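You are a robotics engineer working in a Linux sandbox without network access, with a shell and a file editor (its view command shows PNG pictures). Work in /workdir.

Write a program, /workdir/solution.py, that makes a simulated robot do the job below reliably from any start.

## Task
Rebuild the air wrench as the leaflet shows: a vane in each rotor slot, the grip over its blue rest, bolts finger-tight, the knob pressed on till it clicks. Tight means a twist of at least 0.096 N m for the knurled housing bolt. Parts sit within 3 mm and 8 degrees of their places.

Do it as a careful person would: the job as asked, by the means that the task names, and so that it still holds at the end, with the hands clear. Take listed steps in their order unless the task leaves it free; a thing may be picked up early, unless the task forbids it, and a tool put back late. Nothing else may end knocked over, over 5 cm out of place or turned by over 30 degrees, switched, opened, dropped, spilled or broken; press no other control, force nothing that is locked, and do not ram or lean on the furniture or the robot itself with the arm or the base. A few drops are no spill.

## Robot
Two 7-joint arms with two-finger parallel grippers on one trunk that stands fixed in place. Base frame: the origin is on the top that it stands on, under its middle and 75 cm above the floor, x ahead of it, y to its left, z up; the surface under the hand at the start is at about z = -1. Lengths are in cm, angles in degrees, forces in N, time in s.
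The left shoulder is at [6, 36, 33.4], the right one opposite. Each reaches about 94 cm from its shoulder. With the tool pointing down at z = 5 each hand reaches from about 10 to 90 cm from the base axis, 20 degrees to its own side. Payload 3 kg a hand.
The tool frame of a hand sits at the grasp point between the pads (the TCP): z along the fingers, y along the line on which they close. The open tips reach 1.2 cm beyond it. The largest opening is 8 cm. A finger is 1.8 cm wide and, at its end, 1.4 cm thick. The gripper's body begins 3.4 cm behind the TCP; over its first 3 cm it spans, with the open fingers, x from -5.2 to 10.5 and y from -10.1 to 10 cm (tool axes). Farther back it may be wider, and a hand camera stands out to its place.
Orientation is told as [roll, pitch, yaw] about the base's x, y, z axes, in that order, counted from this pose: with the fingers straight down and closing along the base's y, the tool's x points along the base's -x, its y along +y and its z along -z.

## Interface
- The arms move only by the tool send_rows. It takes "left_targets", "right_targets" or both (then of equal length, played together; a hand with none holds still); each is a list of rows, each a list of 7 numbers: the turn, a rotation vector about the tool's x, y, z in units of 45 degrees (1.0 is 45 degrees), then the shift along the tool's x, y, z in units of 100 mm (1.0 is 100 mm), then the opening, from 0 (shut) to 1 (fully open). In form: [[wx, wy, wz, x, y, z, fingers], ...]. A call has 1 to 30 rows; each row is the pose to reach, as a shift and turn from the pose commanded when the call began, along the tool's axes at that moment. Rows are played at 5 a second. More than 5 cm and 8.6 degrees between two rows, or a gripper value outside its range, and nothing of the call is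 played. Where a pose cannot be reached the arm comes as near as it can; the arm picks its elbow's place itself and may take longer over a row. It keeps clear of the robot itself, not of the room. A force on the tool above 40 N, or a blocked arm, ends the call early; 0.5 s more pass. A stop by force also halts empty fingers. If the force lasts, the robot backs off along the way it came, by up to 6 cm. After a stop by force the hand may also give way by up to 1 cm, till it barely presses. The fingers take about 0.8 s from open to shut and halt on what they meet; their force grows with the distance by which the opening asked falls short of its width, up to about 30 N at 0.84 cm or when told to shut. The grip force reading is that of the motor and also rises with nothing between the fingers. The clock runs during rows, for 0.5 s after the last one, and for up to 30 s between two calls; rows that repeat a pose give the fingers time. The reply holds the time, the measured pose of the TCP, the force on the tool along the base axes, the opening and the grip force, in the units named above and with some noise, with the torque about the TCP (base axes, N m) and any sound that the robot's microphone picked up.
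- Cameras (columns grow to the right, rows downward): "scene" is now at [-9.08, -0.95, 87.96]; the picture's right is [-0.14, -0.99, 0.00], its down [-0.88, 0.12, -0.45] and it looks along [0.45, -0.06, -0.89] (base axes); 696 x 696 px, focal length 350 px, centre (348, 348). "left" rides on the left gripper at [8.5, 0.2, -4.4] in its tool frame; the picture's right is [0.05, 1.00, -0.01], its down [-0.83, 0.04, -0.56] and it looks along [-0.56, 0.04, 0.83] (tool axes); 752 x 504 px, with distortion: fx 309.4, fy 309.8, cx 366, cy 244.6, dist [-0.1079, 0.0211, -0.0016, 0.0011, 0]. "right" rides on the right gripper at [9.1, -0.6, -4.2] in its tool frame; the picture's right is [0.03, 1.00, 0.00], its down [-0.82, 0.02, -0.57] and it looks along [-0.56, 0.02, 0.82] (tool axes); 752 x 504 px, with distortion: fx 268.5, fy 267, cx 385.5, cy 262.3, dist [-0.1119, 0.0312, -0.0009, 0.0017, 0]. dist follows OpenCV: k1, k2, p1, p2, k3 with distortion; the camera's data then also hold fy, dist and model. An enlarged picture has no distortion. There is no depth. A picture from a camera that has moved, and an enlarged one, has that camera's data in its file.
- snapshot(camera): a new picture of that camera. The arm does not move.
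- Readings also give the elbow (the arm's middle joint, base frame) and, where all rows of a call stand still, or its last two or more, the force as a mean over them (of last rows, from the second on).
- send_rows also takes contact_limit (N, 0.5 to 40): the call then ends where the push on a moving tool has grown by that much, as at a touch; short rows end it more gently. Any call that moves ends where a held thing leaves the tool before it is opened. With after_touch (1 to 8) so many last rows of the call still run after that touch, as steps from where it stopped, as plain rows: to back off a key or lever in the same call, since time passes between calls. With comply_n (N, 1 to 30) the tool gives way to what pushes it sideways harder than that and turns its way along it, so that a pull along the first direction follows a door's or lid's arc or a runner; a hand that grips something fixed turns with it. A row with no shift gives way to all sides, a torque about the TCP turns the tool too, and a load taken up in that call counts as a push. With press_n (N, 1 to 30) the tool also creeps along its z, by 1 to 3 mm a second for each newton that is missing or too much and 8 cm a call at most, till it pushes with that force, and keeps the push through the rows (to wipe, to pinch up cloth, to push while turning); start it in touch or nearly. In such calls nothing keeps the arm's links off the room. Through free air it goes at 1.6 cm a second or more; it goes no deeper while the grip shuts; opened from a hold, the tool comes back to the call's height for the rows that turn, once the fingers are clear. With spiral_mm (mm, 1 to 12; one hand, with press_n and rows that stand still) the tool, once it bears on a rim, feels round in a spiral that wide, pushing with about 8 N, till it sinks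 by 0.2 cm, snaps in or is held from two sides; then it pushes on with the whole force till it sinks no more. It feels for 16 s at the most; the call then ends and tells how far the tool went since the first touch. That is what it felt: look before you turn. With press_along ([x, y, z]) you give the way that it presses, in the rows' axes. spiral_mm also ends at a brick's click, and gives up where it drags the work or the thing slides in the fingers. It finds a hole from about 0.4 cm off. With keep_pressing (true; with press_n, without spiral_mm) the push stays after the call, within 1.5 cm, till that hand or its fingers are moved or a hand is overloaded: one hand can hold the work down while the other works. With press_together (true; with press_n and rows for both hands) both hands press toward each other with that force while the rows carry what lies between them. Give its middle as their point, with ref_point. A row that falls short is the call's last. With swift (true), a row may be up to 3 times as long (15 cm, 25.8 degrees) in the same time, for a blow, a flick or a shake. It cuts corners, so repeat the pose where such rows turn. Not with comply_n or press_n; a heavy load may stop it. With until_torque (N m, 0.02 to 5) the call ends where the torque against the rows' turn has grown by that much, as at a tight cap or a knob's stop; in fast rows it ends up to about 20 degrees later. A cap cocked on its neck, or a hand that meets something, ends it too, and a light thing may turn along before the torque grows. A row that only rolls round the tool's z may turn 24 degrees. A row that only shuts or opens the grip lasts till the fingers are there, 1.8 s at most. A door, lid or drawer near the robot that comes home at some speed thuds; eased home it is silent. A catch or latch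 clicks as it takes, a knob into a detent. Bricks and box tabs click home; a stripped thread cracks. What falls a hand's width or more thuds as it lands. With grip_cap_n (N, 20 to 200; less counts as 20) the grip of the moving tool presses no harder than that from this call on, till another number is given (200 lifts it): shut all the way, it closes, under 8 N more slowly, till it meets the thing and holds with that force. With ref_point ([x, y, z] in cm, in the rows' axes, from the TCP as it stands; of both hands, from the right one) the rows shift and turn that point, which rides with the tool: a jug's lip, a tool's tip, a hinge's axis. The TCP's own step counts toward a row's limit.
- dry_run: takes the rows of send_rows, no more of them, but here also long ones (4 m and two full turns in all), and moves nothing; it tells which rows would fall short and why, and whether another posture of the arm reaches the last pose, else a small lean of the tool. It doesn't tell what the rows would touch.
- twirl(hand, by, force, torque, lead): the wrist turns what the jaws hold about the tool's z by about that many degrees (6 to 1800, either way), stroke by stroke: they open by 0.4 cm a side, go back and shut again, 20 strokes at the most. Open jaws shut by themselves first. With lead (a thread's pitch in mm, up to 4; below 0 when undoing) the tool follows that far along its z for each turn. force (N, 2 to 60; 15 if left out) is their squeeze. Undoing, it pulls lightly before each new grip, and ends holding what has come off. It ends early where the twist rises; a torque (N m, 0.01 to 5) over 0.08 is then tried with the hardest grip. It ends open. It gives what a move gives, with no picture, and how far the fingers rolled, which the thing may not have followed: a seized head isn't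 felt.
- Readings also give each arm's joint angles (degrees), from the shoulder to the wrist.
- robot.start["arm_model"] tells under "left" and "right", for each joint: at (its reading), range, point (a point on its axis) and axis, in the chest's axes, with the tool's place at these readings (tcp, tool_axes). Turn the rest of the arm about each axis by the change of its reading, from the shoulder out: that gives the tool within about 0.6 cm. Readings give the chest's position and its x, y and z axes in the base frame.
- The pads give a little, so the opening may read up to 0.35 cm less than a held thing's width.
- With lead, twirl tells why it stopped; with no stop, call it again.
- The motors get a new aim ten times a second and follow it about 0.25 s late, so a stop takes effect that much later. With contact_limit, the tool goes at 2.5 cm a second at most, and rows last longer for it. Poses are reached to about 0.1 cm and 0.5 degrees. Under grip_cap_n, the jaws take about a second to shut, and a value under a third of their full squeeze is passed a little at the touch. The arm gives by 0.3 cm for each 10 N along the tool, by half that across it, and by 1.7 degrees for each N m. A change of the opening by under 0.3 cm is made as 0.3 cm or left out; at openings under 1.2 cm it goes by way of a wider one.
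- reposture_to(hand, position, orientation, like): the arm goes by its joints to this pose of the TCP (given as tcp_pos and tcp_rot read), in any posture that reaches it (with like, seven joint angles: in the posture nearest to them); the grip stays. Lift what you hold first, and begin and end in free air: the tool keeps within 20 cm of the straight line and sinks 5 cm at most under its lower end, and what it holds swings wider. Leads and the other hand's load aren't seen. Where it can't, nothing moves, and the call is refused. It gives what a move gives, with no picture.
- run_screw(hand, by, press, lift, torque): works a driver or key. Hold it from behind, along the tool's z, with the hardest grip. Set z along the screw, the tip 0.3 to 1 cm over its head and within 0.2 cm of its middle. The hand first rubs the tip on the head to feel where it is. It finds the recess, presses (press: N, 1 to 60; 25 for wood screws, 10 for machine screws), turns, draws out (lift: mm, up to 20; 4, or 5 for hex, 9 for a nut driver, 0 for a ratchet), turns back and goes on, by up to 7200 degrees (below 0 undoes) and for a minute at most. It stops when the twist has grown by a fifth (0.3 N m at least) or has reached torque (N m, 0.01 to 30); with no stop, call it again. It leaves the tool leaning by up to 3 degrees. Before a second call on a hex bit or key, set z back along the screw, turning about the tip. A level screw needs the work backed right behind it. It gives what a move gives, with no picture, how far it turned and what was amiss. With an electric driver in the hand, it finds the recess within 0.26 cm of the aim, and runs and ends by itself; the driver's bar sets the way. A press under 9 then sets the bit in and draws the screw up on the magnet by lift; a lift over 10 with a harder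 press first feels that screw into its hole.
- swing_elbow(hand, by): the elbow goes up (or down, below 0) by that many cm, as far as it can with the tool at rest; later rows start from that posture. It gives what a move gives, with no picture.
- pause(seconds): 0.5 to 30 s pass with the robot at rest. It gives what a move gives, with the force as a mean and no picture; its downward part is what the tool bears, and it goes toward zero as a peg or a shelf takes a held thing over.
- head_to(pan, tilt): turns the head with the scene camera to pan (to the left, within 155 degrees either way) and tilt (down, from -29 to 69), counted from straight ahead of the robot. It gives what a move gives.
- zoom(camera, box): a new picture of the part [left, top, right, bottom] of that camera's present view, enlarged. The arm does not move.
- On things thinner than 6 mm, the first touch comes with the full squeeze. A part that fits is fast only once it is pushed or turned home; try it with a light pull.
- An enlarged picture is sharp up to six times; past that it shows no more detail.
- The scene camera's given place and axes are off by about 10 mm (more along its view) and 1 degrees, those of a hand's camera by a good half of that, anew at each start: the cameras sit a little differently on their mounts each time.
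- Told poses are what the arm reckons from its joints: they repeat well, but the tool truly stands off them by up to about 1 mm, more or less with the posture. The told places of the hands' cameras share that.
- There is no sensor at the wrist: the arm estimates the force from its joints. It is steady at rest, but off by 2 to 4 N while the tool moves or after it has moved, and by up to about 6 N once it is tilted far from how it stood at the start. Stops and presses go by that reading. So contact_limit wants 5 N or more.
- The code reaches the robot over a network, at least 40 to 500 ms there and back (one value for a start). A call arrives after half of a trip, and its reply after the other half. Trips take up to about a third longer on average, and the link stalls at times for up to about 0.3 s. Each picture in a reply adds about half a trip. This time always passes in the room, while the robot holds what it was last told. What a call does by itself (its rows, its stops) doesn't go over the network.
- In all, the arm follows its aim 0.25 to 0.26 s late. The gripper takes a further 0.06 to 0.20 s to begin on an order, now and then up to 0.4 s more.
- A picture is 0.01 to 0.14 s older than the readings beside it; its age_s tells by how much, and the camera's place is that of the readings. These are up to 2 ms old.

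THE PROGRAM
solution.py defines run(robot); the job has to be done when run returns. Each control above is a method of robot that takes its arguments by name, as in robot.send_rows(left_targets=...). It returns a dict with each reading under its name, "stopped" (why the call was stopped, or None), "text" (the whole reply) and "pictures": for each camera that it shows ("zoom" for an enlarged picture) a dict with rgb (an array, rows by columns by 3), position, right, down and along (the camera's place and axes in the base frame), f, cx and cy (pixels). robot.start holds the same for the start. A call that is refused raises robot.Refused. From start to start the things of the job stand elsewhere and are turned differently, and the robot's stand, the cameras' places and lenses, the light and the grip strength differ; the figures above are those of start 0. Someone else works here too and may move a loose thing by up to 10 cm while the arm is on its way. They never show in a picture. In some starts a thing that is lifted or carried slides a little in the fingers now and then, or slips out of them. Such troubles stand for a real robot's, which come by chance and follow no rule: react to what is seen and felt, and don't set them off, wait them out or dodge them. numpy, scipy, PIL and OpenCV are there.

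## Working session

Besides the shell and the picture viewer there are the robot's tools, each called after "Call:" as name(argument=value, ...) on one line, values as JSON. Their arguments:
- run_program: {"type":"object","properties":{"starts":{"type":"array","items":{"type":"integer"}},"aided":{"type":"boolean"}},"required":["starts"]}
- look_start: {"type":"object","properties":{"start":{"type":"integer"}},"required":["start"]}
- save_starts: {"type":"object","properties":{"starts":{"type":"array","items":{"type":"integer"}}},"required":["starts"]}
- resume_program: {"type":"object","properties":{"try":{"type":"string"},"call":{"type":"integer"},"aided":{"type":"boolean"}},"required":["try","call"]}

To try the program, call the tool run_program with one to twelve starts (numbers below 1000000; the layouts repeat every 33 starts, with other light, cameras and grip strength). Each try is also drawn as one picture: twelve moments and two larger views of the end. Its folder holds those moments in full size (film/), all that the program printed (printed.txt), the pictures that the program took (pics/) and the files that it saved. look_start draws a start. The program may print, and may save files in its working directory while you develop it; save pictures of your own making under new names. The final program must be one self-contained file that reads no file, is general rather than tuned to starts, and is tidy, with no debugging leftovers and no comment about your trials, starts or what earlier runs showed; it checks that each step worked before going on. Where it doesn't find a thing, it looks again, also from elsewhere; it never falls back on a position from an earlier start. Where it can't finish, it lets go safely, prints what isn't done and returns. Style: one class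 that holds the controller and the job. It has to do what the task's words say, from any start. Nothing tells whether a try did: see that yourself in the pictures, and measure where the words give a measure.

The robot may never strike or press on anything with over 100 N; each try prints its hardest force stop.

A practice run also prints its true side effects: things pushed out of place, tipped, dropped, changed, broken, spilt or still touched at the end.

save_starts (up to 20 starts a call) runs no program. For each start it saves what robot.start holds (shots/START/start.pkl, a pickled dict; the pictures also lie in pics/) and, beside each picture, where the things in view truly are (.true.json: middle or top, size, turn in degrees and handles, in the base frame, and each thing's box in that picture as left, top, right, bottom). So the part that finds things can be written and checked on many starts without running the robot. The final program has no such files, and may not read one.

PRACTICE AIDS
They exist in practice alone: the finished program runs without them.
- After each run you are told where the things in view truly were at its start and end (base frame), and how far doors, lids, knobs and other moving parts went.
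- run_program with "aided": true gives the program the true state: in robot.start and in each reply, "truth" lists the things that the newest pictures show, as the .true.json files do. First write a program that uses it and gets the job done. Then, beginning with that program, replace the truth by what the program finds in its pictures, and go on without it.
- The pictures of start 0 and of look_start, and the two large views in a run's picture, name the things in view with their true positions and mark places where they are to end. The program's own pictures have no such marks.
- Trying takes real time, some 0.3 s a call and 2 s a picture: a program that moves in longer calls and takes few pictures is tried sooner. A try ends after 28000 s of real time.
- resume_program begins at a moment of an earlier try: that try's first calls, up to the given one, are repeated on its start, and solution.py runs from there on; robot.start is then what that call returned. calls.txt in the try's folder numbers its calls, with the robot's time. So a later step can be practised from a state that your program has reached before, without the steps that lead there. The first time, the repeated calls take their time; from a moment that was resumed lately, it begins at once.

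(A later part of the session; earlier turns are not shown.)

```bash
cd /workdir; wc -l src/*.py dev/*.py
```

```text
   174 src/a_geometry.py
   214 src/b_parts.py
   398 src/c_vision.py
   376 src/d_robot.py
   488 src/e_job.py
    61 dev/base0.py
    15 dev/build.py
     9 dev/ed.py
   118 dev/geo.py
   105 dev/hooks.py
    58 dev/lib.py
    14 dev/m1.py
    32 dev/m2.py
    35 dev/m3.py
    18 dev/m4.py
     8 dev/m5.py
    23 dev/m6.py
    12 dev/st.py
    13 dev/t1.py
    27 dev/t2.py
    23 dev/t3.py
     7 dev/t4.py
    11 dev/t5.py
     4 dev/t6.py
    11 dev/t7.py
    19 dev/t8.py
    12 dev/tile.py
    11 dev/x1.py
     4 dev/x2.py
    28 dev/x3.py
     4 dev/x4.py
    15 dev/x5.py
    20 dev/x6.py
  2367 total
```

```bash
cd /workdir; cat src/a_geometry.py src/b_parts.py
```

```text
"""Rebuilds the air wrench in the order of its leaflet.

Every part is known by its shape. The shapes are found in the pictures by their edges, picked up
with a grip that suits both the bench and the seat, measured again in the hand by two cameras,
lowered by touch and looked at once more. Lengths are in cm, angles in degrees.
"""
from types import SimpleNamespace as Record

import cv2
import numpy as np
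from numpy.linalg import inv, norm
from scipy.ndimage import gaussian_filter1d, maximum_filter1d
from scipy.optimize import least_squares
from scipy.spatial.transform import Rotation


# ---------------------------------------------------------------- poses

def pose(x=0.0, y=0.0, z=0.0, yaw=0.0, pitch=0.0, roll=0.0):
    T = np.eye(4)
    T[:3, :3] = Rotation.from_euler('xyz', [roll, pitch, yaw], degrees=True).as_matrix()
    T[:3, 3] = x, y, z
    return T


def twist(shift, turn):
    T = pose(*shift)
    T[:3, :3] = Rotation.from_rotvec(np.radians(turn)).as_matrix()
    return T


def turn_of(T):
    return np.degrees(Rotation.from_matrix(T[..., :3, :3]).as_rotvec())


def yaw_of(T):
    return np.degrees(np.arctan2(T[..., 1, 0] - T[..., 0, 1], T[..., 0, 0] + T[..., 1, 1]))


def lean_of(T):
    return np.degrees(np.arccos(np.clip(T[..., 2, 2], -1, 1)))


def wrap(angle, period=360):
    return (angle + period / 2) % period - period / 2


def raised(T, height):
    T = T.copy()
    T[..., 2, 3] += height
    return T


def between(A, B, share):
    step = inv(A) @ B
    return A @ twist(share * step[:3, 3], share * turn_of(step))


def apply(T, points):
    points = np.asarray(points, float)
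    if T.ndim == 2:
        return points @ T[:3, :3].T + T[:3, 3]
    return points @ T[:, :3, :3].transpose(0, 2, 1) + T[:, None, :3, 3]


def miss(T, goal, point):
    """How far sideways a point that rides on T is from where it would be at the goal; turns count too."""
    off = T @ inv(goal)
    return max(norm((apply(off, point) - point)[:2]), norm(turn_of(off)) / 14)


def alike(A, B):
    return abs(A - B)[:3, :3].max() < 0.35 and norm((A - B)[:3, 3]) < 10


def unit(v):
    return v / (norm(v, axis=-1, keepdims=True) + 1e-12)


def polar(radius, angle):
    return radius * np.cos(np.radians(angle)), radius * np.sin(np.radians(angle))


# ---------------------------------------------------------------- shapes
# A shape tells which points lie in it and lists its edges as rows of point, direction and
# radius. A row with a radius lies on an axis and stands for the outline of the drum around it.

def circle(radius, z, at=(0, 0)):
    x, y = polar(1, np.linspace(0, 360, int(20 + 18 * radius), endpoint=False))
    return np.c_[at[0] + radius * x, at[1] + radius * y, z + 0 * x, -y, x, 0 * x, 0 * x]


def line(a, b, radius=0.0, spacing=0.35):
    a, b = np.array(a, float), np.array(b, float)
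    count = int(1.5 + norm(b - a) / spacing)
    points = a + (np.arange(count)[:, None] + 0.5) / count * (b - a)
    return np.c_[points, np.tile([*unit(b - a), radius], (count, 1))]


def lathe(*profile, at=(0, 0)):
    """A turned shape, from (radius, z) pairs that run upward."""
    radii, heights = np.array(profile, float).T
    edges = [circle(r, z, at) for r, z in profile]
    for (r, low), (r_next, high) in zip(profile, profile[1:]):
        if r == r_next:
            edges += [line((*at, low), (*at, high), side * r, 0.15) for side in (-1, 1)]

    def has(P):
        return (P[:, 0] - at[0]) ** 2 + (P[:, 1] - at[1]) ** 2 < np.interp(P[:, 2], heights, radii, 0, 0) ** 2
    return Record(has=has, edges=np.vstack(edges))


def prism(outline, low, high, frame=np.eye(4), spacing=0.35):
    outline = np.array(outline, float)
    corner, grain = outline.min(0) - 0.1, np.ptp(outline, axis=0).max() / 1500
    stencil = np.zeros(((outline.max(0) + 0.1 - corner) / grain).astype(int)[::-1], np.uint8)
    cv2.fillPoly(stencil, [((outline - corner) / grain).astype(np.int32)], 1)
    edges = np.vstack([line(*ends, spacing=spacing) for a, b in zip(outline, np.roll(outline, -1, 0))
                       for ends in (((*a, low), (*b, low)), ((*a, high), (*b, high)), ((*a, low), (*a, high)))])
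    edges[:, :6] = np.c_[apply(frame, edges[:, :3]), edges[:, 3:6] @ frame[:3, :3].T]

    def has(P):
        P = apply(inv(frame), P)
        u, v = np.clip((P[:, :2] - corner) / grain, 0, np.array(stencil.shape[::-1]) - 1).astype(int).T
        return (stencil[v, u] > 0) & (P[:, 2] >= low) & (P[:, 2] <= high)
    return Record(has=has, edges=edges)


def box(x0, x1, y0, y1, z0, z1, spacing=0.35):
    return prism([(x0, y0), (x1, y0), (x1, y1), (x0, y1)], z0, z1, spacing=spacing)


def solid(add=(), cut=(), paint=(), rough=()):
    """Joins shapes. Painted lines count as edges; rough shapes take up room but give no edges."""
    corners = np.vstack([s.edges[:, :3] for s in (*add, *rough)])
    low, high = corners.min(0) - 0.2, corners.max(0) + 0.2

    def has(points):
        inside = ((points > low) & (points < high)).all(-1)
        P = points[inside]
        filled = np.any([s.has(P) for s in (*add, *rough)], 0)
        for s in cut:
            filled &= ~s.has(P)
        inside[inside] = filled
        return inside

    edges = np.vstack([np.zeros((0, 7))] + [s.edges for s in (*add, *cut)])
    a = unit(np.cross(edges[:, 3:6], (0.31, 0.17, 0.93)))
    b = np.cross(edges[:, 3:6], a)
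    x, y = polar(0.02, np.arange(0, 360, 10)[:, None, None])
    filled = has(edges[:, :3] + x * a + y * b).mean(0)
    sharp = (filled > 0.1) & (filled < 0.92) & (abs(filled - 0.5) > 0.07)
    grid = np.stack(np.meshgrid(*(np.arange(p, q, 0.17) for p, q in zip(low, high))), -1)
    full = has(grid)
    skin = full & ~np.all([np.roll(full, s, axis) for s in (-1, 1) for axis in range(3)], 0)
    return Record(has=has, edges=np.vstack([edges[sharp | (edges[:, 6] != 0)], *paint]),
                  skin=np.vstack([grid[skin], edges[sharp, :3]]))


def seen_edges(shape, T, eye, hiders=(), every=1):
    """The edge points of a shape at T that can be seen from the eye, with their directions."""
    edges = shape.edges[::every]
    own_eye = apply(inv(T), eye)
    out = unit(np.cross(edges[:, 3:6], own_eye - edges[:, :3])) * np.sign(edges[:, 6:])
    P = edges[:, :3] + abs(edges[:, 6:]) * out
    seen = (edges[:, 6] == 0) | (shape.has(P - 0.02 * out) & ~shape.has(P + 0.02 * out))
    steps = np.r_[0.04, 0.08, np.arange(0.13, 2, 0.1), np.arange(2, 13, 0.25)][:, None, None]
    seen &= ~shape.has(P + steps * unit(own_eye - P)).any(0)
    P, directions = apply(T, P[seen]), edges[seen, 3:6] @ T[:3, :3].T
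    for other in hiders:
        Q, other_eye = apply(inv(other.pose), P), apply(inv(other.pose), eye)
        seen = ~other.kind.shape.has(Q + steps[4:] * unit(other_eye - Q)).any(0)
        P, directions = P[seen], directions[seen]
    return P, directions


# ---------------------------------------------------------------- the parts

def chamfered(radius, low, high, chamfer, at=(0, 0)):
    ends = radius - chamfer
    return lathe((ends, low), (radius, low + abs(chamfer)), (radius, high - abs(chamfer)), (ends, high), at=at)


def drum(radius, low, high, at=(0, 0)):
    return lathe((radius, low), (radius, high), at=at)


def ring(radius, z):
    return circle(radius, z)[::2, :3]


def lying(radius, length):
    return pose(-length / 2, 0, radius, pitch=90)


def kind(name, shape, colours, period=0, rests=(), roughness=0.0):
    """period: the turn after which the part looks the same again, 0 if it is round."""
    return Record(name=name, shape=shape, colours=colours, period=period, rests=[np.eye(4), *rests],
                  roughness=roughness, height=shape.skin[:, 2].max())


PIN_AT = (2.42, 0)
BOLTS_AT = [polar(3.555, a) for a in (0, 120, 240)]
LOBES = [polar(4.25 if abs(a) < 5 else 3.41, a + third)
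         for third in (0, 120, 240) for a in (-4.4, 4.4, 22.2, 41, 60, 79, 97.8)]
SLOTTED = [apply(pose(yaw=a), (x, y, 0))[:2] for a in range(0, 360, 60)
           for x, y in [(1.984, -0.25), (0.862, -0.25), (0.862, 0.25), (1.984, 0.25), polar(2, 22), polar(2, 38)]]
BLADE = [(0.4, 0), (0.5, 0.1), (0.5, 4.2), (0.4, 4.3), (-0.4, 4.3), (-0.5, 4.2), (-0.5, 0.1), (-0.4, 0)]
NOSE_HEIGHT = 6.07
HOLDER_HEIGHT = 3.1

NOSE = kind('nose', solid(
    [prism(LOBES, -1.1, 0)],
    [drum(2.85, -0.3, 0), drum(1.42, -1.1, -0.3), drum(0.7, -4, -1.1), drum(0.207, -1.1, -0.3, PIN_AT),
     *(drum(0.29, -1.1, 0, at) for at in BOLTS_AT)],
    rough=[drum(2.6, -5.3, -1.1), box(-14.6, 5.2, -5.2, 5.2, -6.07, -5.2), box(-2.5, 2.5, -4.3, 4.3, -5.3, -2.5),
           box(-13.2, -10.8, -1.7, 1.7, -5.3, 2), *(drum(0.7, -5.3, -4.8, (x, y)) for x in (-13.4, 4) for y in (-4, 4))]),
    dict(steel=ring(2.2, -0.3), blue=[(x, y, -5.3) for x in (-9.5, -8, -6.5) for y in (-3.5, 0, 3.5)]), period=360)
NOSE.rests = [pose(z=NOSE_HEIGHT)]

PIN = kind('pin', solid([chamfered(0.2, 0, 6.6, 0.1)]), {}, rests=[lying(0.2, 6.6)])
BEARING = kind('bearing', solid([chamfered(1.4, 0, 0.8, 0.083)], [chamfered(0.6, 0, 0.8, -0.083)],
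                                paint=[circle(0.87, 0.81), circle(1.136, 0.81)]),
               dict(red=ring(1, 0.8), steel=ring(0.3, 0.8)))
FRONT = kind('front plate', solid([drum(2.8, 0, 0.8)], [drum(0.636, 0, 0.8), drum(0.22, 0, 0.8, PIN_AT)]),
             dict(yellow=ring(1.8, 0.8)), period=360)
ROTOR = kind('rotor', solid([prism(SLOTTED, 2.15, 6.45, spacing=0.25), chamfered(0.585, 0, 8.05, 0.18)]),
             dict(steel=ring(1.5, 6.45)), period=60, rests=[lying(2, 8.05) @ pose(yaw=a) for a in (0, 30)])
CYLINDER = kind('cylinder', solid([drum(2.8, 0, 4.4)], [drum(2.27, 0, 4.4, (-0.22, 0)), drum(0.224, 0, 4.4, PIN_AT)]),
                dict(dark=ring(1.5, 4.4)), period=360, rests=[lying(2.8, 4.4)])
VANE = kind('vane', solid([prism(BLADE, -0.125, 0.125, pose(roll=90), spacing=0.16)]),
            dict(red=[(x, 0, z) for x in (-0.25, 0, 0.25) for z in (3.6, 4.1)]), period=180,
            rests=[pose(0, 2.15, 0.125, roll=90)])
REAR = kind('rear plate', solid(
    [drum(2.8, 0, 0.8), drum(1.85, 0.8, 1.6)],
    [lathe((1.42, 0.8), (1.42, 1.5), (1.52, 1.6)), drum(0.636, 0, 0.8), drum(0.221, 0, 0.8, PIN_AT)]),
    dict(steel=ring(2.3, 0.8)), period=360)
HOUSING = kind('housing', solid(
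    [prism(LOBES, 0, 6.6)], [drum(2.83, 0, 6.6), *(drum(0.275, 0, 6.6, at) for at in BOLTS_AT)],
    rough=[box(-6.3, -3.3, -1.5, 1.5, 1, 5.3), box(-14, -6.3, -1.8, 1.8, 1.9, 5.4), box(-16.6, -14, -0.7, 0.7, 2.9, 4.3)]),
    dict(teal=ring(3.1, 6.6), dark=[(x, 0, 4.2) for x in (-8, -9.5, -11, -12.5)]), period=360)
HOUSING.rests = [pose(z=0.3, pitch=-5)]
COVER = kind('cover', solid(
    [prism(LOBES, 0, 0.6), lathe((1.3, 0.6), (1.3, 1.5), (1.2, 1.6)), lathe((0.4, 1.6), (0.4, 2.45), (0.285, 2.6))],
    [drum(0.289, 0, 0.6, at) for at in BOLTS_AT]), dict(dark=ring(2.6, 0.6)), period=120)
BOLT = kind('bolt', solid([chamfered(0.24, 0, 8.1, 0.1), lathe((0.67, 8), (0.67, 9.69), (0.56, 9.8))]), {},
            rests=[pose(-4.9, 0, 0.24, pitch=87)], roughness=0.15)
KNOB = kind('knob', solid([lathe((1.173, 0), (1.173, 1.43), (1.03, 1.6))]), dict(red=[*ring(0.7, 1.6), *ring(0.2, 1.6)]),
            rests=[lying(1.2, 1.6)], roughness=0.2)
VANE.rests[0] = pose(z=0.55)
THIN = PIN, BOLT, VANE
KEYED = FRONT, REAR, CYLINDER, ROTOR

BASE_PLATES = kind('base plates', solid(
    rough=[box(-4, 15.9, y, y + 20, -1, 0.1) for y in (-46, 26)],
    paint=[line((15.9, 26 * side, 0), (x, y * side, 0)) for side in (-1, 1) for x, y in ((0, 26), (15.9, 40))]), {})


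# ---------------------------------------------------------------- the hands and their grips
# A hand's frame has z up the wrist, the fingers closing along y and the camera on the side of -x.

TOOL_AXES = np.array([-1, 1, -1])
FINGER = kind('finger', solid(rough=[prism([(0, -1.2), (1.45, -1.2), (1.6, 0.6), (2.7, 2.6), (2.7, 3.4), (0, 3.4)],
                                           -0.92, 0.92, pose(yaw=90, roll=90))]), {})
PALM = kind('palm', solid(rough=[
    prism([(-2, 3.4), (2, 3.4), (3.2, 6.4), (3.2, 10.5), (-3.2, 10.5), (-3.2, 6.4)], -10.3, 10.3, pose(roll=90)),
    box(2, 5.3, -1.8, 1.8, 3.9, 10)]), {})


def thinned(points, grain):
    """One point for each cell of that size: the lowest."""
    points = points[np.argsort(points[:, 2])]
    return points[np.unique((points / grain).round(), axis=0, return_index=True)[1]]


def lattice(xs, ys, zs):
    return np.stack(np.meshgrid(xs, ys, zs), -1).reshape(-1, 3)


FINGER_POINTS = np.array([(x, y, z) for x in np.linspace(-0.9, 0.9, 7) for z in np.arange(-1.2, 3.4, 0.4)
                          for y in np.linspace(0, np.interp(z, (-1.2, 0.6, 2.6), (1.45, 1.6, 2.7)), 6)])
PALM_POINTS = np.vstack([thinned(PALM.shape.skin[PALM.shape.skin[:, 2] < 9.5], 0.6),
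                         *(lattice(np.arange(x, -7, 0.6), np.arange(-3, 3.1, 0.6), z) for x, z in ((-11, 3.4), (-11.8, 6), (-11.8, 9))),
                         *(circle(5.8, z)[::4, :3] for z in range(10, 34, 3))])
SLIDES = sorted(lattice((0, -0.6, 0.6), (0, -0.6, 0.6, -1.2, 1.2, -1.8), np.arange(-45, 46, 9)),
                key=lambda slide: norm(slide / (0.7, 0.9, 14)))


def finger_points(gap):
    one = FINGER_POINTS + (0, gap / 2, 0)
    return np.vstack([one, one * (1, -1, 1)])


def grip(at, width, bite, yaws=None, cost=0.0):
    """A pinch about a point of the part, which lies `bite` above the fingertips."""
    return Record(at=at, width=width, bite=bite, yaws=yaws, cost=cost, opening=max(width + 0.9, 1.4))


def handling(kind, drop, rim, *grips):
    """drop: from how high over its seat the part may be let go. rim: how far off its axis it may be pressed."""
    kind.drop, kind.rim, kind.grips = drop, rim, grips


handling(PIN, 0.3, 0, grip((0, 0, 4.6), 0.4, 1.0), grip((0, 0, 5.95), 0.4, 0.75, cost=1), grip((0, 0, 4), 0.4, -0.1, cost=6))
handling(BEARING, 0.66, 0, grip((0, 0, 0.62), 2.8, 0.17))
handling(FRONT, 0.7, 1.4, grip((0, 0, 0.55), 5.6, 0.25))
handling(ROTOR, 0.3, 0, grip((0, 0, 5.6), 4, 0.8), grip((0, 0, 7.5), 1.17, 0.7, cost=0.5),
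         grip((0, 0, 4.3), 4, 0.8, cost=0.5), grip((0, 0, 1.0), 1.17, 0.7, cost=1))
handling(CYLINDER, 0.3, 2.6, grip((0, 0, 3.6), 5.6, 0.8))
handling(VANE, 2.8, 0.4, *(grip((x, 0, 3.85), 0.25, 0.45, (0, 180)) for x in (-0.4, 0.4)),
         grip((0, 0, 3.6), 1, -0.15, (90, 270), cost=6))
handling(REAR, 0.3, 1.6, grip((0, 0, 1.27), 3.7, 0.33), grip((0, 0, 0.52), 5.6, 0.28, cost=0.3))
handling(HOUSING, 1.3, 3.2, grip((-4.9, 0, 4.4), 3, 0.9, (180,), cost=2), grip((-3.05, 0, 6.1), 0.72, 0.55, (90, 270)))
handling(COVER, 0.1, 0, grip((0, 0, 1.25), 2.6, 0.38), grip((0, 0, 2.2), 0.8, 0.35, cost=1.5))
handling(BOLT, 0.5, 0, grip((0, 0, 9.0), 1.38, 0.7))
handling(KNOB, 0.7, 0, grip((0, 0, 1.0), 2.35, 0.6))


def holds(part):
    """All ways in which a hand fits on the part, as poses of the hand in the part's frame."""
    level = 0 if lean_of(part.pose) < 20 else np.degrees(np.arctan2(part.pose[2, 1], part.pose[2, 0]))
    ways = []
    for g in part.kind.grips:
        bulk = np.vstack([finger_points(g.width + 0.3), PALM_POINTS[::3] - (0, 0, 0.3)])
        for tilt in (0, 10, -10, 20, -20, 30, -30, 45, -45, 55, -55, 70, -70, 90, -90, 110, -110):
            to_corner = -0.4 * np.sign(tilt) if g.bite < 0.42 and abs(tilt) < 60 else 0
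            for yaw in g.yaws or level + np.arange(0, 360, 10):
                T = pose(*g.at, yaw, tilt) @ pose(to_corner, 0, 1.2 - g.bite)
                if not part.kind.shape.has(apply(T, bulk)).any():
                    ways.append(Record(grip=g, tilt=tilt, yaw=yaw, pose=T))
    return ways


def squared(held, g):
    """How a part comes to lie in the hand as the flat pads close on it."""
    across = held[:3, :3] @ pose(yaw=g.yaws[0])[:3, 1] if g.yaws else unit((0, 1, 0) - held[1, 2] * held[:3, 2])
    pinch = apply(held, g.at)
    return twist(pinch * (1, 0, 1), np.degrees(np.cross(across, (0, np.sign(across[1]), 0)))) @ pose(*-pinch) @ held


def standoff(grasp):
    return raised(grasp @ pose(z=4), 2)


def wrist_state(hand, H):
    """How far the wrist is from the shoulder, and the yaw that the last joint has in mid-range."""
    up = H[..., :3, 2]
    flange = H[..., :3, 3] + 21 * up - hand.shoulder
    wrist = flange - 8.8 * unit(flange - (flange * up).sum(-1, keepdims=True) * up)
    return norm(wrist, axis=-1), np.degrees(np.arctan2(flange[..., 1], flange[..., 0])) - 45 * hand.side


def strain(hand, H):
    """How awkward poses are for an arm; infinite where they are out of its reach."""
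    span, easy_yaw = wrist_state(hand, H)
    swing = abs(wrap(yaw_of(H) - easy_yaw))
    cost = (swing / 135) ** 4 + (span - np.clip(span, 28, 64)) ** 2 / 25 + (lean_of(H) / 28) ** 2
    room = norm((H[..., :3, 3] + 24 * H[..., :3, 2] - hand.shoulder * (1, -1, 1))[..., :2], axis=-1)
    cost += np.maximum(27 - room, 0) / 3
    return np.where((span > 22.3) & (span < 70.5) & (swing < 156) & (room > 16), cost, np.inf)


# ---------------------------------------------------------------- heights over the bench

MAP_CORNER, MAP_CELL, MAP_SIZE = np.array([-20, -90]), 0.15, (720, 1200)
MARGINS = 0, 0.4, 0.9, 1.6
WALL = 99


def map_cells(points):
    cells = np.clip((points[..., :2] - MAP_CORNER) / MAP_CELL, 0, np.array(MAP_SIZE) - 1).astype(int)
    return cells[..., 0], cells[..., 1]


def stamp(heights, points):
    np.maximum.at(heights, map_cells(points), points[:, 2])


def shortfall(heights, poses, points):
    """By how much each pose has to rise before all its points are above the map."""
    P = apply(poses, points)
    return (heights[map_cells(P)] - P[..., 2]).max(-1)


def hand_shortfalls(relief, poses, gap):
    """The same for a whole hand: with no margin to the sides, a small one and a wide one."""
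    return np.array([np.maximum(shortfall(relief[k], poses, finger_points(gap)),
                                shortfall(relief[k + 1], poses, PALM_POINTS) + 0.2 + 0.3 * k) for k in range(3)])
```

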